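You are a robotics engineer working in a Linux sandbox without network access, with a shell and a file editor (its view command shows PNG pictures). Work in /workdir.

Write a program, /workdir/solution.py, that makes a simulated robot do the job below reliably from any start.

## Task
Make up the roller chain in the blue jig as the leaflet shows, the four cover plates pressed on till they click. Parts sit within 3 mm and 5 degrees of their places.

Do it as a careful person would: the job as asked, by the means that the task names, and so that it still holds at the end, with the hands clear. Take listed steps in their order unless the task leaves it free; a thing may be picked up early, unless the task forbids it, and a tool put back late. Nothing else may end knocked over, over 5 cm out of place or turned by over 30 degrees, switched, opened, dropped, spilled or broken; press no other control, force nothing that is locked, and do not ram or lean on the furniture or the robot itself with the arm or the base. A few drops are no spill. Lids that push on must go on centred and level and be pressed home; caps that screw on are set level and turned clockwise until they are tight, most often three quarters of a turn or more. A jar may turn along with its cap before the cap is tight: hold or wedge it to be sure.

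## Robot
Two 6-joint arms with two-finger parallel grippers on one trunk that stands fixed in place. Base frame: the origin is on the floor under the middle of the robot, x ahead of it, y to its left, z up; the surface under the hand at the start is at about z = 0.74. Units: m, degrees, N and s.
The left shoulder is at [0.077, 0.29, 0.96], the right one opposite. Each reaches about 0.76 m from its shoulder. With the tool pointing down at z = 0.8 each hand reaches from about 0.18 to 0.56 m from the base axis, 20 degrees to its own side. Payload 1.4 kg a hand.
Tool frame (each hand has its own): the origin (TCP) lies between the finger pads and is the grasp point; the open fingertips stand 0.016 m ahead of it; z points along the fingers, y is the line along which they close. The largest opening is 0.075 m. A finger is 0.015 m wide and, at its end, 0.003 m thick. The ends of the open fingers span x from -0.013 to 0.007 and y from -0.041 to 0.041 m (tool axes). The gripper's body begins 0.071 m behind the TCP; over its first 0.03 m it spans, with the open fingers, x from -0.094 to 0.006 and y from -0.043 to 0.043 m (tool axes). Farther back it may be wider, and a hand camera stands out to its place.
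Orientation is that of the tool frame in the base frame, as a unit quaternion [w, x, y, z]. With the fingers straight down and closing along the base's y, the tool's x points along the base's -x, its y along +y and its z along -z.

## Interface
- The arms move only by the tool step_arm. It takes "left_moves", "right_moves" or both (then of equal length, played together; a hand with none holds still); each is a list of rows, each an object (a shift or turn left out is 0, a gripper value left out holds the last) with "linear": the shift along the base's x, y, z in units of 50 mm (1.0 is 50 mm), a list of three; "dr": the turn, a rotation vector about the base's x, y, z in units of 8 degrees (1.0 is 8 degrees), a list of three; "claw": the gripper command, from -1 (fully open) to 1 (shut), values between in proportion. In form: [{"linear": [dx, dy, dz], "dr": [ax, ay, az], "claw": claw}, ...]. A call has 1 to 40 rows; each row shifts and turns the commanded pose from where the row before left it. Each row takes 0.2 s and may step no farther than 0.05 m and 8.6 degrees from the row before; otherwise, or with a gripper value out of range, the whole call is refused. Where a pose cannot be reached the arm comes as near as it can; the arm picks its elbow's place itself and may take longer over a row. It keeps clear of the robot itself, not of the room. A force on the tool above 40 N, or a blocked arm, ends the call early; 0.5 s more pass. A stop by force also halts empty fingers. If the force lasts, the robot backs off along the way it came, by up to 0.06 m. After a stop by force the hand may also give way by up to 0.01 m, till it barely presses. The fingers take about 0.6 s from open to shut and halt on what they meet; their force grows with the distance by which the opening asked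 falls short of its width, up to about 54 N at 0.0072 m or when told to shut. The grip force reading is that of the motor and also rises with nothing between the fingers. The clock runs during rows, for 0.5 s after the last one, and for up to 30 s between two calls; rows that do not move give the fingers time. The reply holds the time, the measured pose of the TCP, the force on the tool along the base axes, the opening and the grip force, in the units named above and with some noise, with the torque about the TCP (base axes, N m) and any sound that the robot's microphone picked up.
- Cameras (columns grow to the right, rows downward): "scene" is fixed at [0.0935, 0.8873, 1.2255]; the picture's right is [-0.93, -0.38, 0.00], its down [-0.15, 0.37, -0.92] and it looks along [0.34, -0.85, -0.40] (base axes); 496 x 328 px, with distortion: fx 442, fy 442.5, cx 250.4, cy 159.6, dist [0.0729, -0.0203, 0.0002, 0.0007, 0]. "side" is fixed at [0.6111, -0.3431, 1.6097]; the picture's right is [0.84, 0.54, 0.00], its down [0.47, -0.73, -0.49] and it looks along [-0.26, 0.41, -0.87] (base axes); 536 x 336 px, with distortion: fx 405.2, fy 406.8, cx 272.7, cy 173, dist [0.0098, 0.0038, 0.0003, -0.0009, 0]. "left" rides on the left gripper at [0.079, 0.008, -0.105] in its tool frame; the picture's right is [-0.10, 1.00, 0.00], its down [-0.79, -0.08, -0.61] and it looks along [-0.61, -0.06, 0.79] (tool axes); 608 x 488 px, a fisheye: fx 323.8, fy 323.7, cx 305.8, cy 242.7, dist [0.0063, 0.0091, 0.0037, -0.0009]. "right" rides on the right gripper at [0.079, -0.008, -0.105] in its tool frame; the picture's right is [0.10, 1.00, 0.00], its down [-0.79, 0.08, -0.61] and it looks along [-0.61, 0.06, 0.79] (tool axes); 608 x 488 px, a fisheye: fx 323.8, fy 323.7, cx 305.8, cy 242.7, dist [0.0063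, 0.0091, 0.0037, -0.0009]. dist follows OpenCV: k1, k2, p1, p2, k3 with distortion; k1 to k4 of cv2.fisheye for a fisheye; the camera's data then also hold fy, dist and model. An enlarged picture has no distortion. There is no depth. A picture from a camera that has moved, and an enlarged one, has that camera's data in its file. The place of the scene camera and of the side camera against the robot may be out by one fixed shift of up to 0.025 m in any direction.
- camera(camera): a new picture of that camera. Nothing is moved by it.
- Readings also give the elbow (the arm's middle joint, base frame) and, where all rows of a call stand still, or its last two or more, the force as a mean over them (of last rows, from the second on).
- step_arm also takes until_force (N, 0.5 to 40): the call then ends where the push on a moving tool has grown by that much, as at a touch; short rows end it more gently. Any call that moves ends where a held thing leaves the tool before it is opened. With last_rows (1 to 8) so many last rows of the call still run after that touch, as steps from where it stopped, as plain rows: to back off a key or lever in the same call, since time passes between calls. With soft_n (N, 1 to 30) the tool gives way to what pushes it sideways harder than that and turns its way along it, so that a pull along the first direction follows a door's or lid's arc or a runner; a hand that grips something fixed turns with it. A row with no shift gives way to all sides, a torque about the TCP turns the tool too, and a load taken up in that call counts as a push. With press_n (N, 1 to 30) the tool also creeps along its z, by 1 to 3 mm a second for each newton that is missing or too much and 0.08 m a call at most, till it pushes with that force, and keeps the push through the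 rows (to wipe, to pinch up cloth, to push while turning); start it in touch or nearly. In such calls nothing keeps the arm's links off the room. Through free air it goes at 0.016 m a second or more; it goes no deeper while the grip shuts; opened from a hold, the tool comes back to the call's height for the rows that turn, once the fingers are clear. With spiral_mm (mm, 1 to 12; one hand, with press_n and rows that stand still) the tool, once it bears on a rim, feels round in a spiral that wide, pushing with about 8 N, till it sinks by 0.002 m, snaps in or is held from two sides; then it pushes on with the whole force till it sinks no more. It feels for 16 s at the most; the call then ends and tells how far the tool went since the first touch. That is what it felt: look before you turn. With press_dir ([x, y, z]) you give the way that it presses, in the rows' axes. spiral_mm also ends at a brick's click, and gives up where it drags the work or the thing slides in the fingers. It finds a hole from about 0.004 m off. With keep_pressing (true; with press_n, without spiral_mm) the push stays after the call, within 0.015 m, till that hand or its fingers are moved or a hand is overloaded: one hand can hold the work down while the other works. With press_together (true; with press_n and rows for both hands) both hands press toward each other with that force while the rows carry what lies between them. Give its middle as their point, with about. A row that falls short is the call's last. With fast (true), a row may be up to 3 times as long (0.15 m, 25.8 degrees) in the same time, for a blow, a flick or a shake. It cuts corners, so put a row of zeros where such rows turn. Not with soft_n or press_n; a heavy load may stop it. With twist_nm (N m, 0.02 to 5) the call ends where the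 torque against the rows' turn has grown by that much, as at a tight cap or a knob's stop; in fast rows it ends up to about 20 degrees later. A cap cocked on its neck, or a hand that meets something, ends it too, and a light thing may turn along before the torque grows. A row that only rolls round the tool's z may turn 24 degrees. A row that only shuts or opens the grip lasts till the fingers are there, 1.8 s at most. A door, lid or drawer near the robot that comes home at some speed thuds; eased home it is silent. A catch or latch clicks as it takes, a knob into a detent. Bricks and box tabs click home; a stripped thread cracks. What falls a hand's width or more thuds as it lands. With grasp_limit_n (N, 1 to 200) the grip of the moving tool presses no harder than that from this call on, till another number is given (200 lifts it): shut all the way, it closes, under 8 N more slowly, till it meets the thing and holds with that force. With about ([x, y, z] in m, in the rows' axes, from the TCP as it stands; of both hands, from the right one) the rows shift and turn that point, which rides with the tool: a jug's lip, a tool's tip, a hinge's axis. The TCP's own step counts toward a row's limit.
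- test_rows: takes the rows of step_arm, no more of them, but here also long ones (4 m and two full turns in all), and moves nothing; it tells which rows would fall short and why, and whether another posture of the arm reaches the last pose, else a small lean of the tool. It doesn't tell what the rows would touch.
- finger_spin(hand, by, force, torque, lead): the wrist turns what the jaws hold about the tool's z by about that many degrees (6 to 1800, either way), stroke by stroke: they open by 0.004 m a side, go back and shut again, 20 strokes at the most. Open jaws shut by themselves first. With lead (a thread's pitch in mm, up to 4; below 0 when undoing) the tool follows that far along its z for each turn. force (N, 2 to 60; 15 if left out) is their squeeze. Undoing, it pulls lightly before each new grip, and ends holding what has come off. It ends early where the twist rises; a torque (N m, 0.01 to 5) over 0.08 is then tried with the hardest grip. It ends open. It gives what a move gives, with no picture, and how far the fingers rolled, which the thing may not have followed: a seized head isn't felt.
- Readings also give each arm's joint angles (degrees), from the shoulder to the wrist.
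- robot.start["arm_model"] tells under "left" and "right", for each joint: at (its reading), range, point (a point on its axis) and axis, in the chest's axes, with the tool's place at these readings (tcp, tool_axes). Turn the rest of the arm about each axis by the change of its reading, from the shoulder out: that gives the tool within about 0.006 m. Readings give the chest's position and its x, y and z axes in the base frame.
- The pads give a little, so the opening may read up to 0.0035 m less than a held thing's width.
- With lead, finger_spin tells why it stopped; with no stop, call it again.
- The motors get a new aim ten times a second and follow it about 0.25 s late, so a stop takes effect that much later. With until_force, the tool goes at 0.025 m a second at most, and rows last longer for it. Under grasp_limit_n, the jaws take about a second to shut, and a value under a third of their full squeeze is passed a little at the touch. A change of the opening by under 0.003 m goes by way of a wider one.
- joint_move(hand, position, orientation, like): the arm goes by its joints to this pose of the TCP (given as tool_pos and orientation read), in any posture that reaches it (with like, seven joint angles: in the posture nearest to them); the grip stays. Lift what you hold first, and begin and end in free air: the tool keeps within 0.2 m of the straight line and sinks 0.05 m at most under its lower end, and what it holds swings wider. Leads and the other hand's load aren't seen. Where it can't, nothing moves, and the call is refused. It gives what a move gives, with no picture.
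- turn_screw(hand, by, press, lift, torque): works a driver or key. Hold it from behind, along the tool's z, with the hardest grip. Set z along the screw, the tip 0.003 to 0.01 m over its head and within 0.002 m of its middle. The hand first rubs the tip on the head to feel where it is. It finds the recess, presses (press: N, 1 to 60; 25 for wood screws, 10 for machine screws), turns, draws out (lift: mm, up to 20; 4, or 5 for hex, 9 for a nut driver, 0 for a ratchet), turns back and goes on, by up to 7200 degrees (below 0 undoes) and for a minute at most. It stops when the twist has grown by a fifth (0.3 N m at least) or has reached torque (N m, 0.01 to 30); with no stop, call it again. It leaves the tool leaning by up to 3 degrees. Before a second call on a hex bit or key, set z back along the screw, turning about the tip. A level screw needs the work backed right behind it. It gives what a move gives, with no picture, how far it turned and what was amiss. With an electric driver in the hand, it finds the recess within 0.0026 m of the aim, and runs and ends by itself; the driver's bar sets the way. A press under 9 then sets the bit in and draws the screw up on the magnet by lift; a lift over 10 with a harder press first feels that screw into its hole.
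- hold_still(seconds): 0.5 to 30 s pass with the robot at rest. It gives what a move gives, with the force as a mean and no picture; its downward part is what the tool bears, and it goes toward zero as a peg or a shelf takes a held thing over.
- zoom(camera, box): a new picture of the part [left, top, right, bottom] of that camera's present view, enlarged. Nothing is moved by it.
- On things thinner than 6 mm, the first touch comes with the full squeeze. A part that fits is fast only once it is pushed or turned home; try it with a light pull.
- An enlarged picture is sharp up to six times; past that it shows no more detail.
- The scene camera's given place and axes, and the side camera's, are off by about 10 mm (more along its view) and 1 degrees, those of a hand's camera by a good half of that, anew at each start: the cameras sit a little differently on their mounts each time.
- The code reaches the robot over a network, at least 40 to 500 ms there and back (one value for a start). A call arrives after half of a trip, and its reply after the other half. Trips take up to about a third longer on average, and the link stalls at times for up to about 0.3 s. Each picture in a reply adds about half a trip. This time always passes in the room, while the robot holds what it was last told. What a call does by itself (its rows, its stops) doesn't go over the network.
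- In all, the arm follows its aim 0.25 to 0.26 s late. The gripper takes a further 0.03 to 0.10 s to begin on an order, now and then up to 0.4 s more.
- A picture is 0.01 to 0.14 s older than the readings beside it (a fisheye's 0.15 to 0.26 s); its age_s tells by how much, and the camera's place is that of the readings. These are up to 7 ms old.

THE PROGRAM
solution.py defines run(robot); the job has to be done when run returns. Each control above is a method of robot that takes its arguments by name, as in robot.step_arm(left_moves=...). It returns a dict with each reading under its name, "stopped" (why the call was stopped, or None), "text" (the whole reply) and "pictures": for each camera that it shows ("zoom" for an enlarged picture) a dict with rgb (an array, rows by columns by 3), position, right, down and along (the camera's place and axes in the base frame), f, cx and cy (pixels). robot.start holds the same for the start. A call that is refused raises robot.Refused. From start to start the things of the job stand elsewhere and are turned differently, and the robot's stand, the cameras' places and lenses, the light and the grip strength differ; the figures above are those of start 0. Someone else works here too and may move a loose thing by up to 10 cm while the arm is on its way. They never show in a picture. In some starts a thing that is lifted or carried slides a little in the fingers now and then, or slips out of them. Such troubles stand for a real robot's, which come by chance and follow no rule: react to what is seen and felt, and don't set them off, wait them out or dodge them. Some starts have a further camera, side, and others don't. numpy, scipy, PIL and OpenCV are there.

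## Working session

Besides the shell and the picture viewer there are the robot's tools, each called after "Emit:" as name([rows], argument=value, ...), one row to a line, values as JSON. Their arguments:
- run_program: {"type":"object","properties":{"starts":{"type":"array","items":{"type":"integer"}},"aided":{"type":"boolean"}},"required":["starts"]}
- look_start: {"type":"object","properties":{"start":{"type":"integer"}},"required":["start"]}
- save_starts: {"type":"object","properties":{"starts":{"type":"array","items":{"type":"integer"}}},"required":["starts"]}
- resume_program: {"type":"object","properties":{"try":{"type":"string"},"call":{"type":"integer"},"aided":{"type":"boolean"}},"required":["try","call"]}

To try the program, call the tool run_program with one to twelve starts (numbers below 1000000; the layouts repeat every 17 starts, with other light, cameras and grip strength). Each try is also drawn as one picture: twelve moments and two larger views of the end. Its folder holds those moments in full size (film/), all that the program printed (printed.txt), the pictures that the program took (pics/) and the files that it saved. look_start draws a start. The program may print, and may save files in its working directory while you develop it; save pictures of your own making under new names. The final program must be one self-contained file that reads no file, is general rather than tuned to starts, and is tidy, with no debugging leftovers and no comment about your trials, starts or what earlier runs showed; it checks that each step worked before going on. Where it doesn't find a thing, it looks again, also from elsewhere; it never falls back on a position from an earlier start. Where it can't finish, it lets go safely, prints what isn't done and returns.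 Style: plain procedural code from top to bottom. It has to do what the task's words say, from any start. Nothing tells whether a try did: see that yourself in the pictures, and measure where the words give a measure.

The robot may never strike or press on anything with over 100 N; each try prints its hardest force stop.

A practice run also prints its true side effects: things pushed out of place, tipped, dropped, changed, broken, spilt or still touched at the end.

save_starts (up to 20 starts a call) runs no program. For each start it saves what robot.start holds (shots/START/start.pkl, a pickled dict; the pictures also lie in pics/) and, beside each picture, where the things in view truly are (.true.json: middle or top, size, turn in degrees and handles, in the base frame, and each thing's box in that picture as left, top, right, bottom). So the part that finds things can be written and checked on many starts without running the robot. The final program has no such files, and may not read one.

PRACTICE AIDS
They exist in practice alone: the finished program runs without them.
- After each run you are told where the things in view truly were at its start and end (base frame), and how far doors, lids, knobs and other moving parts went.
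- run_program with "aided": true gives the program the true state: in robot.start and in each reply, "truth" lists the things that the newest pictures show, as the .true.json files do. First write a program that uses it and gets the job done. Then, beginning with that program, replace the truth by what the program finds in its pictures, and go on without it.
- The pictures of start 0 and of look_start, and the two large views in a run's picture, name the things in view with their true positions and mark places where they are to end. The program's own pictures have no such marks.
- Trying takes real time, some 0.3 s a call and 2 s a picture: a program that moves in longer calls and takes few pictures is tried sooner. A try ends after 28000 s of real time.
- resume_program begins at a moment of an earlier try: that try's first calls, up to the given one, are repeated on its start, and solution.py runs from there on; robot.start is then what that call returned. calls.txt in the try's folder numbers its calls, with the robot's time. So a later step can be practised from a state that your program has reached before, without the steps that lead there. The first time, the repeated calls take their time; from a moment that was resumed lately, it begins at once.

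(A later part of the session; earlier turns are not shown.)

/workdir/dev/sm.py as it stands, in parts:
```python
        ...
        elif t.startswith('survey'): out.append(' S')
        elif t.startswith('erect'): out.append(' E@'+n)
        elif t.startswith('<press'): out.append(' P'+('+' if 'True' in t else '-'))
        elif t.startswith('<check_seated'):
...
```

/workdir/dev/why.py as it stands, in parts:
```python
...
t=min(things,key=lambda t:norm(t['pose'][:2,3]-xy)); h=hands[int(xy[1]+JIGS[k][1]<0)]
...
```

```bash
cd /workdir && cat src/f_planning.py src/g_moving.py
```

```text
# ---------------------------------------------------------------- choosing grips
# A grip is the tool's pose in the part's frame. Parts go into the jig gripped by their two ends. One that can't be
# taken so, or not by a hand that reaches its place, is first set down somewhere handier.

OPEN = 75.
PAD = np.array([(-10, -22), (-10, 10), (-6, 16), (5, 16), (7, 10), (8, -22)])
GRIP_LEVELS = {PIN: (22., 31.), ROLLER: (18., 26.4), PLATE: (-2., 2.)}
GRIP_WIDTHS = {PIN: (42.3, 10.3), ROLLER: (58., 26.), PLATE: (58., 26.)}
JOINT_RANGES = np.array([(-170, 170), (-88, 118), (2, 175), (-88, 88), (-88, 88), (-118, 118)])
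FULL_STRETCH, TRUNK_FRONT = 513., 168.
TILTS = (-25, -12, 5, 15, 25, 35, 45, 52, 57, 61)
FITS = ((22, 0., 1.), (11, 3., .5), (5, 9., .5))    # how much wider the fingers open, a cost, and how deep they go
DETOUR = 40.


def pad_pose(tilt, tips, contact):
    """The tool with its lowest point at the height `tips`, and the pads centred on the origin at the height `contact`."""
    T = hand_pose([0, 0, 0], 0, tilt)
    pad = apply(T, np.c_[PAD[:, 0], 0 * PAD[:, 0], PAD[:, 1]])
    pad[:, 2] -= (lowest := pad[:, 2].min())
    level = contact - tips
    ends = [a[0] + (b[0] - a[0]) * (level - a[2]) / (b[2] - a[2])
            for a, b in zip(pad, np.roll(pad, -1, 0)) if (a[2] > level) != (b[2] > level)]
    return at(-np.mean(ends), 0, tips - lowest) @ T


def end_grips(kind, on_table):
    """Grips that close on an upright part's two ends; a plate that lies on the table is taken with the very tips."""
    flat = kind == PLATE and on_table
    levels, width = (0., 2.5) if flat else GRIP_LEVELS[kind], GRIP_WIDTHS[kind][0]
    return [dict(tool=at(0, 0, 0, flip) @ pad_pose(tilt, *levels), width=width, opening=min(OPEN, width + 22), tilt=tilt,
                 on_floor=flat, cost=0.) for tilt in range(5, 50, 5) for flip in (0, 180)]


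def pinches(kind):
    """Where the fingers can close on a part: the point between them, their direction, the width and a cost."""
    (length, across), top = GRIP_WIDTHS[kind], GRIP_LEVELS[kind][1]
    found = []
    for z in (top, top + 4.5) if kind == PIN else (top,):
        found += [((0, 0, z), rot([0, 0, skew])[1], length, abs(skew) / 4) for skew in (-12, 0, 12)]
        found += [((0, end, z), rot([0, 0, skew])[0], across, 3.) for end in (-16, 16)
                  for skew in (range(0, 180, 30) if kind == PIN else (-18, 0, 18))]
    if kind != PLATE:
        found += [((0, 0, 2.2), (0, 1, 0), 58., 0.)]
    if kind == ROLLER:
        found += [((0, 0, HEIGHT[kind] / 2), (0, 0, 1), HEIGHT[kind], 2.)]
    return found


def pinches_cleanly(kind, grip):
    """Whether nothing of the part meets the closing fingers before the pinch does."""
    x, y, z = apply(inv(grip['tool']), hull(kind)).T
    swept = (grip['width'] / 2 + 2 < abs(y)) & (abs(y) < grip['opening'] / 2 + 8)
    return not (swept & (z < 19) & (x < 11) & (x > -9 - .85 * (16 - z))).any()


def all_grips(thing):
    """Grips on a part in any pose, as deep as the floor under it allows."""
    kind, T = thing['kind'], thing['pose']
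    floor, deepest = apply(T, hull(kind))[:, 2].min(), 4. if kind == PLATE else 8.5
    if kind == PLATE and not on_table(thing) and not astray(thing):
        return end_grips(kind, False)
    grips = []
    for (point, direction, width, cost), side, tilt, (play, dearer, most) in product(pinches(kind), (1, -1), TILTS, FITS):
        y = side * T[:3, :3] @ direction
        if abs(y[2]) > .6:
            continue
        x = unit(np.cross(y, UP))
        frame, opening = pose(np.c_[x, y, np.cross(x, y)], apply(T, point)), min(OPEN, width + play)
        bulk = hand_bulk(opening)
        heights = apply(frame @ pad_pose(tilt, -deepest, 0), bulk)[:, 2] - floor - np.where(bulk[:, 2] < -60, 3, 2 * (kind != PLATE))
        depth = min(most * deepest, deepest + heights.min())
        grip = dict(tool=inv(T) @ frame @ pad_pose(tilt, -max(depth, 1), 0), width=width, opening=opening, tilt=tilt,
                    on_floor=kind == PLATE and depth < deepest + .5 + heights.min() < depth + 1,
                    cost=cost + .8 * (deepest - depth) + dearer)
        if depth > (1.2 if kind == PLATE else 2.5) and pinches_cleanly(kind, grip):
            grips.append(grip)
    return grips


@cache
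def hand_bulk(opening):
    """Points on the fingers, the gripper's body, the camera and the wrist, in the tool's frame."""
    body = [(x, y, z) for x in (-94, -60, -25, 11) for y in (-50, -25, 0, 25, 50) for z in (-62, -100)]
    camera = [(x, y, z) for x, z in ((50, -90), (68, -114), (90, -96), (107, -119)) for y in (-22, 0, 22)]
    wrist = [(-43 + x, y, z) for x, y in ((-42, 0), (42, 0), (0, -42), (0, 42)) for z in (-140, -200)]
    return np.vstack([*finger_bulk(opening), body, camera, wrist])


def leaflet_span(things):
    """How far the leaflet may reach to either side: it ends before any part that stands in line with it."""
    beside = np.array([thing['pose'][1, 3] for thing in things if thing['pose'][0, 3] > LEAFLET_FOOT - 20])
    return max([-310, *(beside[beside < 0] + 55)]), min([310, *(beside[beside > 0] - 55)])


def clearance(points, solids, span):
    """The least room that points coming down from above have to parts and the leaflet."""
    x, y, z = points.T
    rooms = [np.maximum(LEAFLET_FOOT + LEAFLET_LEAN * z - x, np.maximum(span[0] - y, y - span[1]))]
    if len(solids):
        beside = norm(points[:, None, :2] - solids[:, :2], axis=-1) - solids[:, 2]
        rooms.append(np.maximum(beside, z[:, None] - solids[:, 4]))
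    return min(room.min() for room in rooms)


def strain(hand, T, grip, solids, span):
    """How awkward it is to work with this grip on a part at T; infinite where it can't be done."""
    tool = T @ grip['tool']
    if arm(hand['name'], inv(hand['origin']) @ tool)[3] > FULL_STRETCH + 45:
        return np.inf
    reading = reading_for(hand, tool, 1)
    (joints, _, _, stretch), above = arm(hand['name'], reading), arm(hand['name'], raised(reading, 50))[0]
    play = min(np.minimum(angles - JOINT_RANGES[:, 0], JOINT_RANGES[:, 1] - angles).min() + spare
               for angles, spare in ((joints, 0), (above, 5)))
    if stretch > FULL_STRETCH or play < 6:
        return np.inf
    bulk = hand_bulk(grip['opening'])
    points = apply(tool, bulk)
    x, y, z = points.T
    floor = np.where((abs(x) < 33) & (abs(y) < 183), np.where(abs(abs(y) - 144) < 12, 16, JIG_TOP), -5)
    room = min(clearance(points, solids[norm(solids[:, :2] - T[:2, 3], axis=1) < 210], span),
               (z - np.maximum(floor, 0) + 3)[bulk[:, 2] < -60].min())
    ahead = apply(reading, bulk)[:, 0].min() - TRUNK_FRONT
    if room < -.5 or (z - floor).min() < -1 or ahead < 0:
        return np.inf
    return (np.maximum(0, [(stretch - 478) / 8, (25 - play) / 6, (11 - room) / 2, (30 - ahead) / 10]) ** 2).sum()


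def pick_costs(hands, thing, grips, things):
    """For each hand and each grip, the cost of taking or leaving a part where it is."""
    solids, span = bulk_of(things, but=thing), leaflet_span(things + [thing])
    return np.array([[strain(hand, thing['pose'], grip, solids, span) + ((grip['tilt'] - 12) / 16) ** 2 + grip['cost']
                      + 3 * sum(name == hand['name'] and abs(tilt - grip['tilt']) < 8 for name, tilt in thing.get('failed', []))
                      for grip in grips] for hand in hands])


def place_costs(hands, kind, y, things):
    """For each hand and each end grip, the cost of putting a part into the jig; it goes in either way round."""
    solids, span = bulk_of([thing for thing in things if not thing['placed']]), leaflet_span(things)
    T = at(0, y, SEAT[kind] + LET_GO[kind])
    return np.repeat([[strain(hand, T, grip, solids, span) for grip in end_grips(kind, False)[::2]] for hand in hands], 2, 1)


def on_table(thing):
    return thing['pose'][2, 3] < REST_TOP / 2


def direct_plan(hands, thing, placing, things):
    """The cheapest way to take a part straight to a place with these costs: cost, hand, grip."""
    grips = end_grips(thing['kind'], on_table(thing))
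    costs = pick_costs(hands, thing, grips, things) + placing
    i, j = np.unravel_index(costs.argmin(), costs.shape)
    return costs[i, j], hands[i], grips[j]


def free_spots(things):
    solids, chosen = bulk_of(things), []
    spots = np.array([(x, y) for x in range(-150, 91, 15) for y in range(-110, 311, 20) if abs(x) > 70 or y > 230])
    room = (norm(spots[:, None] - solids[:, :2], axis=-1) - solids[:, 2]).min(1, initial=200)
    for spot in spots[np.argsort(-room)][:(room > 40).sum()]:
        if len(chosen) < 16 and all(norm(spot - other) > 55 for other in chosen):
            chosen.append(spot)
    return chosen


def releases(kind, grip):
    """The poses in which a part in this grip may be let go over the origin, with the hand at yaw 0, and their costs.

    One that leans by less than 30 degrees falls upright; else it has to lie on its side."""
    level = tilt_of(grip['tool']) if kind == PIN else (tilt_of(grip['tool']) + 90) % 180 - 90
    for tilt in sorted({round(tilt) for tilt in (np.clip(level, -25, 61), np.clip(level, -15, 40), grip['tilt'])}):
        T = rested(kind, (hand_pose([0, 0, 0], 0, tilt) @ inv(grip['tool']))[:3, :3], 0, 0)
        drop, lean = max(0, -apply(T @ grip['tool'], finger_bulk(0)[0])[:, 2].min()), lean_of(kind, T)
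        if lean < 30:
            yield raised(T, drop), drop + (lean / 9) ** 2
        elif kind != PLATE and abs(lean - LYING_ROLL[kind]) < 20 and abs(T[2, 1]) < .3:
            yield raised(T, drop), drop + 3 * DETOUR


def settled(kind, T):
    """Where a part that is let go at T comes to rest."""
    return at(*T[:2, 3], 0, yaw_of(T)) if lean_of(kind, T) < 40 else T


def onward_cost(hands, thing, placing, things):
    """What is left to do for a part that has been set down. One on its side is best stood up near a shoulder, its top toward it."""
    if not astray(thing):
        return min(direct_plan(hands, thing, placing, things)[0], 2 * DETOUR)
    costs = []
    for hand in hands:
        way = (apply(hand['origin'], SHOULDER[hand['name']]) - middle_of(thing))[:2]
        facing = unit(way) @ unit(thing['pose'][:2, 2])
        costs.append(30 * (1 - (facing if thing['kind'] == PIN else abs(facing))) + (max(0, norm(way) - 330) / 30) ** 2)
    return min(costs)


def set_downs(hand, grip, release, near, things):
    """The free poses on the table for a part in this grip, each with its cost; `release` is such a pose at the origin."""
    solids, span = bulk_of(things), leaflet_span(things)
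    poses = [at(*spot, 0, yaw) @ release for spot in free_spots(things) for yaw in range(-100, 101, 20)]
    return [(strain(hand, P, grip, solids, span) + norm(P[:2, 3] - near[:2]) / 200, P) for P in poses]


def handy_spot(hand, things):
    """The nearest pose on the table in which the hand can leave what it holds."""
    grip = dict(tool=inv(hand['hold']), tilt=20, opening=min(OPEN, hand['width'] + 8))
    upright = at(0, 0, 0, yaw_of(hand_pose([0, 0, 0], 0, 0) @ hand['hold']))
    release = min(releases(hand['held']['kind'], grip), key=lambda option: option[1], default=[upright])[0]
    return min(set_downs(hand, grip, release, tool(hand)[:2, 3], things), key=lambda option: option[0])[1]


def detour_plan(hands, thing, placing, things):
    """The cheapest way to move a part to a free spot from which it goes on best: cost, hand, grip, spot."""
    kind, others, grips = thing['kind'], [other for other in things if other is not thing], all_grips(thing)
    options = []
    for hand, costs in zip(hands, pick_costs(hands, thing, grips, things)):
        takes = sorted(((cost + more, grip, T) for cost, grip in zip(costs, grips) if cost < np.inf
                        for T, more in releases(kind, grip)), key=lambda take: take[0])
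        for cost, grip, T in takes[:8] + [take for take in takes[8:] if lean_of(kind, take[2]) > 40][:2]:
            options += [(cost + more, hand, grip, P) for more, P in set_downs(hand, grip, T, middle_of(thing), others)]
    best, onward = (np.inf, None, None, None), {}
    for cost, hand, grip, P in sorted(options, key=lambda option: option[0]):
        if cost >= best[0]:
            break
        there = dict(kind=kind, pose=settled(kind, P), placed=False)
        key = *(middle_of(there) // 25), yaw_of(P) % (360 if astray(there) else 180) // 15
        if key not in onward:
            onward[key] = onward_cost(hands, there, placing, others)
        if cost + onward[key] < best[0]:
            best = cost + onward[key], hand, grip, P
    return best


def next_move(hands, kind, places, later, things):
    """Shares the loose parts of a kind among the places; gives the part, place, hand, grip and any spot on the way.

    A part that has gone astray is set right first."""
    placing = [place_costs(hands, kind, y, things) for y in places + later]
    for thing in filter(astray, things):
        cost, *way = detour_plan(hands, thing, np.min(placing, 0) if thing['kind'] == kind else 0, things)
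        if cost < np.inf:
            return thing, None, *way
    parts = [thing for thing in things if thing['kind'] == kind and not thing['placed'] and not astray(thing)]
    picking = [pick_costs(hands, part, end_grips(kind, on_table(part)), things) for part in parts]
    costs = np.array([[min((pick + place).min(), DETOUR) for place in placing] for pick in picking]).reshape(-1, len(placing))
    costs[:, :len(places)] -= 1000
    pairs = [(i, j) for i, j in zip(*linear_sum_assignment(costs)) if j < len(places)]
    for i, j in sorted(pairs, key=lambda pair: costs[pair]):
        cost, hand, grip = direct_plan(hands, parts[i], placing[j], things)
        if cost > DETOUR and (detour := detour_plan(hands, parts[i], placing[j], things))[0] < cost:
            return parts[i], places[j], *detour[1:]
        if cost < np.inf:
            return parts[i], places[j], hand, grip, None
    return None


# ---------------------------------------------------------------- moving and looking

STILL = np.zeros(6)
SLACK = np.array([.15, .4, .28, .24, .2, .12])
STIFFNESS = 1000 * np.array([100, 100, 100, 50, 50, 50])
TRAVEL_HEIGHT = 100.
FINE = (8, 5, 3, 2, 1.5, 1.2, 1.2)
VIEWS = (((350, 130, 980), -10, 22), ((480, 280, 940), 0, 25), ((380, 300, 940), 0, 5), ((320, 90, 920), -20, 0),
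         ((470, 80, 910), -15, 25), ((440, 400, 920), 15, 15), ((300, 260, 900), 0, -5), ((580, 300, 890), 0, 35))


def tool(hand):
    return true_tool(hand, hand['reading'])


def send(robot, hand, steps, opening=None):
    """Plays steps, given in the base's axes, on one hand."""
    claw = {} if opening is None else {'claw': 1 - 2 * opening / OPEN}
    rows = [{'linear': (step[:3] / 50).tolist(), 'dr': (step[3:] / 8).tolist(), **claw} for step in steps]
    for first in range(0, len(rows), 40):
        reply = robot.step_arm(**{hand['name'] + '_moves': rows[first:first + 40]})
        hand.update(reading=tool_reading(reply, hand['name']), width=1000 * reply[hand['name'] + '_gripper_width'],
                    bearing=reply[hand['name'] + '_contact_force'][2])
        hand['clicked'] |= bool(re.search(r'heard:.*(snap|click)', reply['text']))
        if reply['stopped']:
            break
    return reply


def within_reach(hand, reading):
    """A reading drawn in toward the shoulder as far as the arm needs."""
    for _ in range(4):
        excess = max(0, arm(hand['name'], reading)[3] - FULL_STRETCH)
        reading = at(*excess * unit((SHOULDER[hand['name']] - reading[:3, 3]) * [1, 1, 0])) @ reading
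    return reading


def bent(hand, reading, angles):
    """A reading with each joint turned on by an angle."""
    _, points, axes, _ = arm(hand['name'], reading)
    for i in reversed(range(6)):
        reading = nudged(reading, np.r_[0, 0, 0, angles[i] * axes[i]], points[i])
    return reading


def pushed(hand, T, force):
    """What to aim at so that a tool that is held up at T bears straight down with this force: the joints give like springs."""
    reading = reading_for(hand, T)
    _, points, axes, _ = arm(hand['name'], reading)
    levers = np.cross(axes, reading[:3, 3] - points)[:, 2]
    return true_tool(hand, bent(hand, reading, -np.degrees(force * levers / STIFFNESS)))


def rows_to(start, goal, pace):
    whole = gap(start, goal)
    rows = int(max(norm(whole[:3]) / pace, norm(whole[3:]) / 7)) + 1
    return [nudged(start, whole * (k + 1) / rows) for k in range(rows)]


def move(robot, hand, poses, opening=None, pace=35., touch=False):
    """Leads the tool through poses in the world, with a short rest at each.

    A joint starts to turn only once its command is ahead of it by its slack, so each leg begins by taking that up.
    What a move that is to touch something falls short is remembered, and taken back by the next move."""
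    goals = [hand['reading']] + [within_reach(hand, reading_for(hand, T)) for T in poses]
    joints = [arm(hand['name'], goal)[0] for goal in goals]
    path = [bent(hand, goals[0], hand['slack'])]
    for start, goal, turn in zip(goals, goals[1:], np.diff(joints, axis=0)):
        slack = SLACK * np.clip(turn / .25, -1, 1)
        path += rows_to(path[-1], bent(hand, start, slack), 15.)
        path += [bent(hand, within_reach(hand, P), slack) for P in rows_to(start, goal, pace) + [goal]]
    reply = send(robot, hand, [gap(a, b) for a, b in zip(path, path[1:])], opening)
    short = joints[-1] - arm(hand['name'], hand['reading'])[0]
    hand['slack'] = slack + short if touch or blocked(hand, poses[-1]) else np.clip(slack + short / 2, -2 * SLACK, 2 * SLACK)
    if reply['stopped']:
        hand['slack'] = np.zeros(6)
    return reply


def blocked(hand, T):
    """Whether the tool has come to bear on something above T."""
    return hand['bearing'] > 4 and tool(hand)[2, 3] > T[2, 3] + 2


def miss(step):
    """How much a step matters to a part: its height less than the rest."""
    return norm(step * [1, 1, .45, .4, .4, .5])


def steer(robot, hand, T, tolerance=.8, tries=6):
    """The joints stick and sag: corrects the move till the tool has come to T."""
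    for _ in range(tries):
        if miss(gap(tool(hand), T)) < tolerance:
            return True
        if move(robot, hand, [T], pace=15.)['stopped'] or blocked(hand, T):
            break
    return miss(gap(tool(hand), T)) < tolerance


def travel(robot, hand, T, opening=None):
    """Goes up, across above all the parts, and down to T. It keeps in front of the leaflet, and carries parts beside the chain."""
    here = tool(hand)
    up, over = [raised(P, max(0, TRAVEL_HEIGHT - P[2, 3])) for P in (here, T)]
    lanes = [min(P[0, 3], 70) for P in (up, over)]
    if hand['held']:
        behind = any(P[0, 3] > 30 and abs(P[1, 3]) < 200 for P in (up, over))
        lanes = [62, 62] if behind else [min(x, -70) for x in lanes]
    sideways = hand['found_jig'] and abs(up[1, 3] - over[1, 3]) > 25
    out, back = [at((x - P[0, 3]) * sideways, 0, 0) @ P for x, P in zip(lanes, (up, over))]
    middle = hand_pose((out[:3, 3] + back[:3, 3]) / 2, (yaw_of(up) + yaw_of(over)) / 2, (tilt_of(up) + tilt_of(over)) / 2)
    path = [up, out] + [middle] * int(abs(yaw_of(up) - yaw_of(over)) > 90) + [back, over, T]
    return move(robot, hand, [P for before, P in zip([here] + path, path) if miss(gap(before, P)) > 1e-3] or [T], opening)


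def mirrored(hand, place, yaw, tilt):
    """The world's pose for one that is given for the left hand in the base's frame."""
    side = 1 if hand['name'] == 'left' else -1
    return true_tool(hand, hand_pose(np.array(place) * [1, side, 1], yaw * side, tilt))


def park(robot, hand):
    """Takes a hand out of the other's way; False if it doesn't get there. An arm that is held up first moves off its trunk."""
    T = mirrored(hand, (280, 400, 940), 0, 0)
    for attempt in range(4):
        if norm(gap(tool(hand), T)[:3]) < 40:
            return True
        if attempt:
            here = tool(hand)
            move(robot, hand, [hand_pose(here[:3, 3] + [30, 0, 10], yaw_of(here), tilt_of(here) / 2)], pace=15.)
        travel(robot, hand, T)
    return norm(gap(tool(hand), T)[:3]) < 40


def whole_picture(robot, hand):
    return hand_picture(hand, robot.camera(camera=hand['name'])['pictures'][hand['name']])


def close_picture(robot, hand, point, half=135):
    """An enlarged picture round a point of the world."""
    uv = pixels(hand['lens'], apply(inv(tool(hand) @ hand['mount']), point))
    u, v = np.clip(uv, half, np.array(hand['lens']['rgb'].shape[1::-1]) - half).tolist()
    reply = robot.zoom(camera=hand['name'], box=[u - half, v - half, u + half, v + half])
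    return hand_picture(hand, reply['pictures']['zoom'])


def refit(picture, thing, things, spread, guesses=()):
    """Corrects a thing's pose by an enlarged picture, trying other guesses if it fits badly; False if it isn't seen there."""
    def best_from(poses):
        return max((fit_part(picture, thing['kind'], T, spread, FINE[first:], solids) for T in poses for first in (0, 2)),
                   key=lambda result: result['score'])

    solids = bulk_of(things, but=thing)
    result = best_from([thing['pose']])
    if result['score'] < .68:
        result = best_from([thing['pose'], result['pose'], *guesses])
    if result['score'] > .45:
        thing.update(pose=result['pose'], score=result['score'])
    return result['score'] > .45


def count(kind, things):
    return sum(thing['kind'] == kind for thing in things)


def look(robot, hand, things, lost=None):
    """Looks round from where the hand is, and brings the hand's errors and the list of things up to date.

    A part of the kind `lost` that isn't found upright is sought in every pose; enlarged pictures check the likeliest finds."""
    picture = whole_picture(robot, hand)
    hand['found_jig'] = hand['found_jig'] or place_jig_roughly(hand, picture)
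    if not hand['found_jig']:
        return
    if hand['held']:
        mask(picture, apply(inv(hand['mount']) @ hand['hold'], hull(hand['held']['kind']) * [1.3, 1.15, 1.1]))
    sight_jig(hand, picture, things)
    known = count(lost, things)
    update_map(picture, things)
    if lost and count(lost, things) <= known:
        for part in find_fallen(picture, lost, things, fallen_turns(lost), tiles_round(tool(hand)[:2, 3], 230))[:3]:
            half = np.clip(22000 / norm(eye_in(picture, part['pose'])), 55, 135)
            if (part['score'] > .42 and refit(close_picture(robot, hand, middle_of(part), half), part, things, sigmas(3, 3, 3, 8, 8, 8))
                    and part['score'] > .58 and not sunk(part, things)):
                things.append(dict(part, placed=seated(part, things)))
                break


def seek(robot, hand, kind, points, things):
    """Looks down on one point of the table after the other till a lost part is found."""
    known = count(kind, things)
    for point in points:
        out = unit((point - apply(hand['origin'], SHOULDER[hand['name']]))[:2])
        x, y = point[:2] - 35 * out
        travel(robot, hand, hand_pose([min(x, 80), y, 125], np.degrees(np.arctan2(out[1], out[0])), 12), OPEN)
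        look(robot, hand, things, kind)
        if count(kind, things) > known:
            break


def survey(robot, hands, things, views, lost=None):
    """Looks the table over with one hand after the other; if a kind is sought, only till one more of it is found."""
    known = count(lost, things)
    for hand, other in zip(hands, hands[::-1]):
        for view in views:
            if count(lost, things) > known or not park(robot, other):
                return
            travel(robot, hand, mirrored(hand, *view), OPEN)
            look(robot, hand, things, lost)
```

```bash
cd /workdir && cat src/h_handling.py src/i_job.py; cat dev/dbg.py
```

```text
# ---------------------------------------------------------------- handling the parts
# A part that is in a hand is not in the list of things: it is the hand's 'held', and 'hold' is its pose in the tool's frame.

ENTRY = {PIN: JIG_TOP, ROLLER: POCKET_FLOOR + HEIGHT[PIN], PLATE: POCKET_FLOOR + HEIGHT[PIN]}
ENTERED = {PIN: 1.8, ROLLER: 3., PLATE: 1.7}
WIGGLES = (((-1.5, 0), (0, -1.5), (0, 0)), ((1.5, 0), (0, 1.5), (0, 0)))


def holding(hand):
    return hand['held'] is not None and hand['width'] > 4


def take(robot, hand, thing, grip, things):
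    """Picks up a loose part; False if it isn't where it was or the fingers don't get it."""
    planned = thing['pose']
    travel(robot, hand, raised(planned @ grip['tool'], 50), grip['opening'])
    look(robot, hand, things)
    reach = apply(thing['pose'] @ grip['tool'], hand_bulk(grip['opening']))
    if (not listed(thing, things) or miss(gap(planned, thing['pose'])) > 12
            or clearance(reach, bulk_of(things, but=thing), leaflet_span(things)) < -3):
        return False
    spread, low = sigmas(2, 2, 2, *[3 if astray(thing) else 1] * 2, 2), 3 * grip['on_floor']
    for height in (25, low + 1, low, low):
        steer(robot, hand, raised(thing['pose'] @ grip['tool'], height), 1.8 if height > 10 else 1.)
        picture = close_picture(robot, hand, middle_of(thing))
        if share_seen(picture, thing, things) > .35 and not refit(picture, thing, things, spread):
            move(robot, hand, [raised(tool(hand), 30)], pace=15.)
            forget(things, thing)
            return False
        if miss(gap(tool(hand), raised(thing['pose'] @ grip['tool'], low))) < 1.3:
            break
    if miss(gap(tool(hand), raised(thing['pose'] @ grip['tool'], low))) > 4:
        return False
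    if grip['on_floor']:
        rest = thing['pose'] @ grip['tool']
        move(robot, hand, [rest, pushed(hand, rest, .8)], pace=2.5, touch=True)
    send(robot, hand, [STILL] * 4, 0.)
    if abs(hand['width'] - grip['width'] + 1.5) > 4:
        send(robot, hand, [STILL] * 4, grip['opening'])
        return False
    forget(things, thing)
    hand.update(held=thing, hold=inv(tool(hand)) @ thing['pose'], clicked=False)
    return True


def sight_held(robot, hand, things):
    """Measures the held part against the hand and against the jig. Gives the jig's pose as seen; None if the part isn't seen."""
    if not holding(hand):
        return None
    thing = hand['held']
    thing['pose'] = tool(hand) @ hand['hold']
    picture = close_picture(robot, hand, middle_of(thing) - [0, 0, 8])
    slides = [tool(hand) @ nudged(hand['hold'], np.array([x, 0, z, 0, turn, 0]), np.array([0, 0, 8]))
              for x in (-5, 0, 5) for z in (0, 6) for turn in (-14, 0, 14)]
    if not refit(picture, thing, things, sigmas(2, 2, 2, 3, 3, 3), slides):
        return None
    hand['hold'] = hand['mount'] @ inv(picture['pose']) @ thing['pose']
    jig = sight_jig(hand, picture, things + [thing])
    return np.eye(4) if jig is None else jig


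def let_go(robot, hand):
    send(robot, hand, [STILL] * 3, min(OPEN, hand['width'] + 8))
    hand['held'] = None
    move(robot, hand, [raised(tool(hand), 30)], pace=15.)


def engage(robot, hand, seat, things):
    """Lines the held part up by sight and lowers it till it has entered its seat. Gives the jig's pose as seen, or None.

    A part that catches on the rim is moved round a little under a light push, then lifted and lined up anew."""
    def tool_at(height):
        return jig @ raised(seat, height - seat[2, 3]) @ inv(hand['hold'])

    def offset():
        return gap(seat, inv(jig) @ tool(hand) @ hand['hold'])

    entry, jig = ENTRY[hand['held']['kind']], np.eye(4)
    entered = entry - ENTERED[hand['held']['kind']] - seat[2, 3]
    travel(robot, hand, tool_at(entry + 18))
    if (jig := sight_held(robot, hand, things)) is None:
        return None
    for _ in range(8):
        steer(robot, hand, tool_at(entry + 3), 1.2, 3)
        if (jig := sight_held(robot, hand, things)) is None:
            return None
        steer(robot, hand, tool_at(entry + 2.5), .75, 6)
        rim = tool_at(entry - 3)
        push = pushed(hand, rim, .8)
        for poses in ([rim, push], *([at(x, y, 0) @ push for x, y in shifts] for shifts in WIGGLES)):
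            move(robot, hand, poses, pace=2.5, touch=True)
            if offset()[2] < entered + .7:
                if (jig := sight_held(robot, hand, things)) is None:
                    return None
                if offset()[2] < entered and norm(offset()[:2]) < 2.5:
                    return jig
    return None


def put_in(robot, hand, y, things):
    """Sets the held part into its place in the jig; False if it didn't get there. One that sticks on the pins is pushed down."""
    thing, kind = hand['held'], hand['held']['kind']
    seat = same_way(seat_of(kind, y, things), hand_pose([0, 0, 0], 0, 0) @ hand['hold'])
    jig = engage(robot, hand, seat, things)
    if jig is None:
        return False
    if kind == ROLLER:
        steer(robot, hand, jig @ raised(seat, LET_GO[kind]) @ inv(hand['hold']), 1.3, 3)
    let_go(robot, hand)
    thing.update(pose=raised(seat, 1.5 * (kind == PLATE)), clicked=hand['clicked'])
    things.append(thing)
    if check_seated(robot, hand, thing, things):
        return True
    if kind != PIN and listed(thing, things) and norm(gap(thing['pose'], seat)[:2]) < 4 and lean_of(kind, thing['pose']) < 12:
        press(robot, hand, thing, [2.], things)
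        return check_seated(robot, hand, thing, things)
    return False


def check_seated(robot, hand, thing, things):
    """Measures a part that should lie in the jig, and marks whether it does; one that isn't there at all is forgotten."""
    picture = close_picture(robot, hand, middle_of(thing))
    jig = sight_jig(hand, picture, things)
    picture['pose'] = inv(np.eye(4) if jig is None else jig) @ picture['pose']
    guesses = [raised(nearest_seat(thing, things), z) for z in (0, 4, 9, 15)]
    seen = refit(picture, thing, things, sigmas(1.5, 1.5, 2, 3, 3, 3), guesses)
    thing['placed'] = seen and seated(thing, things)
    if not seen:
        forget(things, thing)
    return thing['placed']


def inspect(robot, hands, things):
    """Checks the parts that lie uppermost in the jig; one that has gone is sought nearby."""
    for hand, other, side in zip(hands, hands[::-1], (1, -1)):
        chain = [thing for thing in things if thing['placed']]
        tops = [thing for thing in chain if side * (thing['pose'][1, 3] + 16) > 0
                and not any(apart(thing, cover) < 40 and SEAT[cover['kind']] > SEAT[thing['kind']] for cover in chain)]
        for thing in tops if tops and hand['found_jig'] and park(robot, other) else []:
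            travel(robot, hand, hand_pose([-10, thing['pose'][1, 3], TRAVEL_HEIGHT], 0, 25), OPEN)
            if not check_seated(robot, hand, thing, things) and not listed(thing, things):
                seek(robot, hand, thing['kind'], [middle_of(thing)], things)


def put_down(robot, hand, spot, things):
    """Sets the held part down on a spot; False if something else has come to stand there, or the part is lost."""
    thing = hand['held']
    travel(robot, hand, raised(spot, 50) @ inv(hand['hold']))
    if not holding(hand):
        return False
    look(robot, hand, things)
    if any(apart(other, dict(thing, pose=spot)) < 40 for other in things):
        return False
    steer(robot, hand, raised(spot, 15) @ inv(hand['hold']), 2., 2)
    sight_held(robot, hand, things)
    if not holding(hand):
        return False
    steer(robot, hand, raised(spot, 4) @ inv(hand['hold']), 1.5, 3)
    rest = spot @ inv(hand['hold'])
    move(robot, hand, [rest, pushed(hand, rest, .8)], pace=2.5, touch=True)
    let_go(robot, hand)
    thing.update(pose=settled(thing['kind'], spot), failed=thing.get('failed', []))
    things.append(thing)
    return True


def press_plan(hands, thing, things):
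    """The hand that best presses on the middle of a part in the jig, and the pose at which its shut fingertips touch it."""
    top, solids = at(*thing['pose'][:2, 3], thing['pose'][2, 3] + HEIGHT[thing['kind']]), bulk_of(loose(things, thing))
    _, hand, tilt = min(((strain(hand, top, dict(tool=pad_pose(tilt, 0, .3), opening=0.), solids, leaflet_span(things))
                          + ((tilt - 8) / 16) ** 2, hand, tilt) for hand in hands for tilt in range(0, 50, 5)),
                        key=lambda option: option[0])
    return hand, top @ pad_pose(tilt, 0, .3)


def loose(things, but=None):
    return [thing for thing in things if not thing['placed'] and thing is not but]


def press(robot, hand, thing, forces, things):
    """Presses on a part with the shut fingertips, with one force after the other till it clicks."""
    touch = press_plan([hand], thing, things)[1]
    hand['clicked'] = False
    travel(robot, hand, raised(touch, 30), 0.)
    jig = sight_jig(hand, close_picture(robot, hand, middle_of(thing)), things)
    touch = touch if jig is None else jig @ touch
    if steer(robot, hand, raised(touch, 5), 1.2) or miss(gap(tool(hand), raised(touch, 5))) < 3:
        move(robot, hand, [raised(touch, -1)], pace=2.5, touch=True)
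        for force in forces:
            if move(robot, hand, [pushed(hand, touch, force)], pace=4., touch=True)['stopped'] or hand['clicked']:
                break
    move(robot, hand, [raised(touch, 5), raised(touch, 30)], pace=10.)
    send(robot, hand, [STILL] * 3, 60.)
    thing['clicked'] = thing.get('clicked', False) or hand['clicked']


# ---------------------------------------------------------------- the job

STEPS = ((PIN, POCKETS, ()), (ROLLER, (-64., 0., 64.), (-128., 128.)), (ROLLER, (-128., 128.), ()), (PLATE, POCKETS, ()))


def empty_places(kind, places, things):
    filled = [thing['pose'][1, 3] for thing in things if thing['placed'] and thing['kind'] == kind]
    return [y for y in places if all(abs(y - other) > 10 for other in filled)]


def move_part(robot, hands, plan, things):
    """Takes a part to its place, or to a spot on the way there; False if that went wrong.

    After a mishap the part is set down again or sought where it has fallen, and the chain is checked."""
    thing, y, hand, grip, spot = plan
    kind, known = thing['kind'], count(thing['kind'], things)
    if not park(robot, hands[hand is hands[0]]):
        return False
    from_jig = on_jig(thing)
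    taken = take(robot, hand, thing, grip, things)
    start = middle_of(thing)
    done = taken and (put_in(robot, hand, y, things) if spot is None else put_down(robot, hand, spot, things))
    if not done:
        thing.setdefault('failed', []).append((hand['name'], grip['tilt']))
        free_hand(robot, hand, things)
    if not done and count(kind, things) < known:
        stop = tool(hand)[:3, 3]
        seek(robot, hand, kind, [stop, (start + stop) / 2, start][:1 + 2 * (norm((stop - start)[:2]) > 60)], things)
    if from_jig or (taken and not done):
        inspect(robot, hands, things)
    return done


def free_hand(robot, hand, things):
    """Leaves what a hand holds on the table."""
    for _ in range(4):
        if holding(hand):
            put_down(robot, hand, handy_spot(hand, things), things)
    if hand['held']:
        print('A %s slipped out of the %s hand.' % (hand['held']['kind'], hand['name']))
        hand['held'] = None


def lay_parts(robot, hands, things):
    """Lays all parts into the jig in the leaflet's order; False if it has to give up."""
    setbacks = searches = 0
    while setbacks < 16 and searches < 4:
        to_do = [(kind, empty, list(later)) for kind, places, later in STEPS if (empty := empty_places(kind, places, things))]
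        if not to_do:
            return True
        kind, places, later = to_do[0]
        ready = [hand for hand in hands if hand['found_jig']]
        plan = ready and next_move(ready, kind, places, later, things)
        if not plan:
            searches += 1
            survey(robot, hands, things, VIEWS, kind)
        elif move_part(robot, hands, plan, things) and plan[-1] is None:
            setbacks = searches = 0
        else:
            setbacks += 1
    return False


def press_home(robot, hands, plate, things):
    """Presses a plate, harder each time, till it has clicked and is seen to lie on the roller links."""
    hand = press_plan([hand for hand in hands if hand['found_jig']], plate, things)[0]
    for forces in ((4, 6, 9), (6, 9, 13), (9, 13, 18)):
        if not park(robot, hands[hand is hands[0]]):
            break
        press(robot, hand, plate, forces, things)
        if not check_seated(robot, hand, plate, things):
            break
        if plate['clicked'] and plate['pose'][2, 3] < SEAT[PLATE] + 1.2:
            return True
    return False


def make_chain(robot, hands, things):
    """Lays the parts and presses the plates; a plate that comes off meanwhile is laid again."""
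    for _ in range(3):
        if not lay_parts(robot, hands, things):
            return
        plates = sorted((thing for thing in things if thing['placed'] and thing['kind'] == PLATE), key=lambda plate: -plate['pose'][1, 3])
        for plate in plates:
            plate['home'] = plate.get('home') or press_home(robot, hands, plate, things)
        if all(plate['placed'] for plate in plates):
            return


def run(robot):
    hands, things = [new_hand(name, robot.start) for name in HANDS], []
    for hand in hands:
        fit_mount(hand, hand['lens'])
    try:
        survey(robot, hands, things, VIEWS[:3])
        make_chain(robot, hands, things)
    except robot.Refused as refusal:
        print('The robot refused a call: %s' % refusal)
    for hand in sorted(hands, key=holding, reverse=True):
        free_hand(robot, hand, things)
        park(robot, hand)
    for kind, places in PLACES.items():
        for y in empty_places(kind, places, things):
            print('Not done: no %s at %.0f mm from the middle of the jig.' % (kind, y))
    for plate in things:
        if plate['kind'] == PLATE and plate['placed'] and not plate.get('home'):
            print('Not done: the cover plate at %.0f mm from the middle of the jig is not pressed home.' % plate['pose'][1, 3])


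# ================================================================ development hooks
import time as _time, pickle as _pickle, sys as _sys
np.set_printoptions(suppress=True,linewidth=200,precision=1,floatmode='fixed',sign=' ')
_S=dict(n=0,t=0,depth=0,robot=None,pic=None,ims=[],last=None,hands=None,things=None)
_out=open('log.txt','w')
def _log(*a): print('%4d %6.1f'%(_S['n'],_S['t']),'  '*_S['depth'],*a,file=_out,flush=True)
def _p(T): return '(%.1f %.1f %.1f|%.1f %.1f %.1f)'%(*T[:3,3],*turn_of(at(0,0,0,-yaw_of(T))@T)[:2],yaw_of(T))
class _Robot:
    def __init__(s,r): s.r=r; s.start=r.start; s.Refused=r.Refused
    def __getattr__(s,k):
        def f(**kw):
            rep=getattr(s.r,k)(**kw); _S['n']+=1; _S['t']=rep.get('time',_S['t'])
            odd=[l for l in rep.get('text','').split('\n') if l and 'joints allow' not in l and not l.startswith('stopped') and not any(l.startswith(x) for x in ('time','left_','right_','chest','pic','It is shown'))]
            if k=='step_arm':
                h='left' if 'left_moves' in kw else 'right'; extra={a:b for a,b in kw.items() if 'moves' not in a}
                if rep['stopped'] or extra or any(w in rep['text'] for w in ('click','thud','sound','heard')): _log('!!',extra,rep['stopped'],odd,'F',rep[h+'_contact_force'],'w',rep[h+'_gripper_width'])
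            return rep
        return f
def _wrap(name,before=None,after=None):
    f=globals()[name]
    def g(*a,**k):
        if before: _log(name,before(*a,**k)); _S['depth']+=1
        r=f(*a,**k)
        if before: _S['depth']-=1
        if after:
            m=after(r,*a,**k)
            if m is not None: _log('<'+name,m)
        return r
    globals()[name]=g
def _dots(p,T,E,col):
    if 'im' not in p: p['im']=np.ascontiguousarray(p['rgb'][...,::-1]).copy(); p['n']=_S['n']
    if len(E):
        for q in project(p,T,E)[0]:
            if abs(q).max()<5000: cv2.circle(p['im'],tuple(np.round(q*16).astype(int).tolist()),12,col,-1,cv2.LINE_AA,4)
    cv2.imwrite('o%04d.jpg'%p['n'],p['im'],[cv2.IMWRITE_JPEG_QUALITY,80])
_fit=fit
def fit(*a,**k):
    r=_fit(*a,**k); _S.setdefault('sc',[]).append(r['score']); return r
def _scores(): s=_S.get('sc',[]); _S['sc']=[]; return ' '.join('%.2f'%x for x in s[-4:])
def _after_refit(r,p,thing,things,*a,**k):
    T=thing['pose']; _dots(p,T,visible(p,T,part_edges(thing['kind'],eye_in(p,T)),bulk_of([t for t in things if t is not thing])),(0,255,0) if r else (0,0,255))
    return '%s %s %s'%(r,_p(T),_scores())
def _after_jig(r,hand,p,things):
    if r is not None: _dots(p,r,visible(p,r,jig_edges(eye_in(p,r)),bulk_of(things)),(0,200,255))
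    return '%s %s'%(None if r is None else _p(r),_scores())
def _map(things): return ' '.join('%s%s(%d,%d,%d)'%(t['kind'][0],'~'*bool(astray(t)),*t['pose'][:3,3]) for t in sorted(things,key=lambda t:t['kind']))
def _quiet(f):
    def g(r,*a,**k):
        m=f(r,*a,**k); return m if (r is None or r is False or _S['depth']<=1 and not _S.get('held')) else (_S.__setitem__('note',_S.get('note','')+' '+m[-4:]),None)[1]
    return g
_wrap('refit',None,_quiet(_after_refit)); _wrap('sight_jig',None,_quiet(_after_jig))
_sh=sight_held
def sight_held(*a):
    _S['held']=True; _S['note']=''; r=_sh(*a); _S['held']=False; return r
_wrap('steer',None,lambda r,robot,hand,T,*a,**k:'%s miss %s'%(r,gap(tool(hand),T)))
_wrap('move',None,lambda r,robot,hand,poses,*a,**k:('touch miss %s F %s'%(gap(tool(hand),poses[-1]),r[hand['name']+'_contact_force'])) if k.get('touch') else None)
_wrap('update_map',None,lambda r,p,things:(_scores(),_map([t for t in things if not t['placed']]))[1])
_wrap('survey',lambda *a:''); _wrap('inspect',lambda *a:'')
_wrap('take',lambda robot,hand,thing,grip,things:'%s %s %s tilt %d width %d'%(hand['name'],thing['kind'],_p(thing['pose']),grip['tilt'],grip['width']),lambda r,robot,hand,*a:'%s width %.1f'%(r,hand['width']))
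def _h(hand): return '(%.1f %.1f %.1f|%.1f)'%(*hand['hold'][:3,3],np.degrees(np.arctan2(hand['hold'][0,2],-hand['hold'][2,2])))
_wrap('sight_held',None,lambda r,robot,hand,things:'None width %.1f'%hand['width'] if r is None else 'in jig %s hold %s%s'%(_p(inv(r)@tool(hand)@hand['hold']),_h(hand),_S['note']))
_wrap('put_in',lambda robot,hand,y,things:'%d'%y,lambda r,*a:'%s'%r)
_wrap('put_down',lambda robot,hand,spot,things:_p(spot),lambda r,*a:'%s'%r)
_wrap('press',lambda robot,hand,thing,force,things:'%s %s'%(hand['name'],force),lambda r,robot,hand,*a:'%s'%hand['clicked'])
_wrap('check_seated',lambda *a:'',lambda r,robot,hand,thing,*a:'%s %s %s'%(r,_p(thing['pose']),_S.pop('note','')[-10:]))
_wrap('seek',lambda robot,hand,kind,points,things:'%s %s'%(kind,np.array(points)[:,:2].ravel()))
_wrap('find_fallen',None,lambda r,*a:' '.join('%.2f(%d,%d,%d l%d)'%(f['score'],*middle_of(f),lean_of(f['kind'],f['pose'])) for f in r[:3]))
_nm=next_move
def next_move(hands,kind,places,later,things):
    _pickle.dump(dict(hands=[{k:v for k,v in h.items() if k!='lens'} for h in hands],lens=[{k:v for k,v in h['lens'].items() if k!='rgb'} for h in hands],things=things),open('state%04d.pkl'%_S['n'],'wb'))
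    return _nm(hands,kind,places,later,things)
_run=run
def run(robot):
    t0=_time.time(); _run(_Robot(robot)); print('calls',_S['n'],'sim',_S['t'],'real %.0f'%(_time.time()-t0),'cpu %.0f'%_time.process_time())
```

```bash
cd /workdir && python3 - <<'E'
s=open('dev/sm.py').read()
s=s.replace("        elif t.startswith('erect'): out.append(' E@'+n)\n","        elif t.startswith('DROP'): out.append('[DROP@%s]'%n)\n        elif t.startswith('inspect'): out.append(' I')\n        elif t.startswith('seek'): out.append(' K')\n")
open('dev/sm.py','w').write(s)
E
tail -30 solution.py | head -5; grep -c "practice drops" solution.py
```

```text
_nm=next_move
def next_move(hands,kind,places,later,things):
    _pickle.dump(dict(hands=[{k:v for k,v in h.items() if k!='lens'} for h in hands],lens=[{k:v for k,v in h['lens'].items() if k!='rgb'} for h in hands],things=things),open('state%04d.pkl'%_S['n'],'wb'))
    return _nm(hands,kind,places,later,things)
_run=run
1
```

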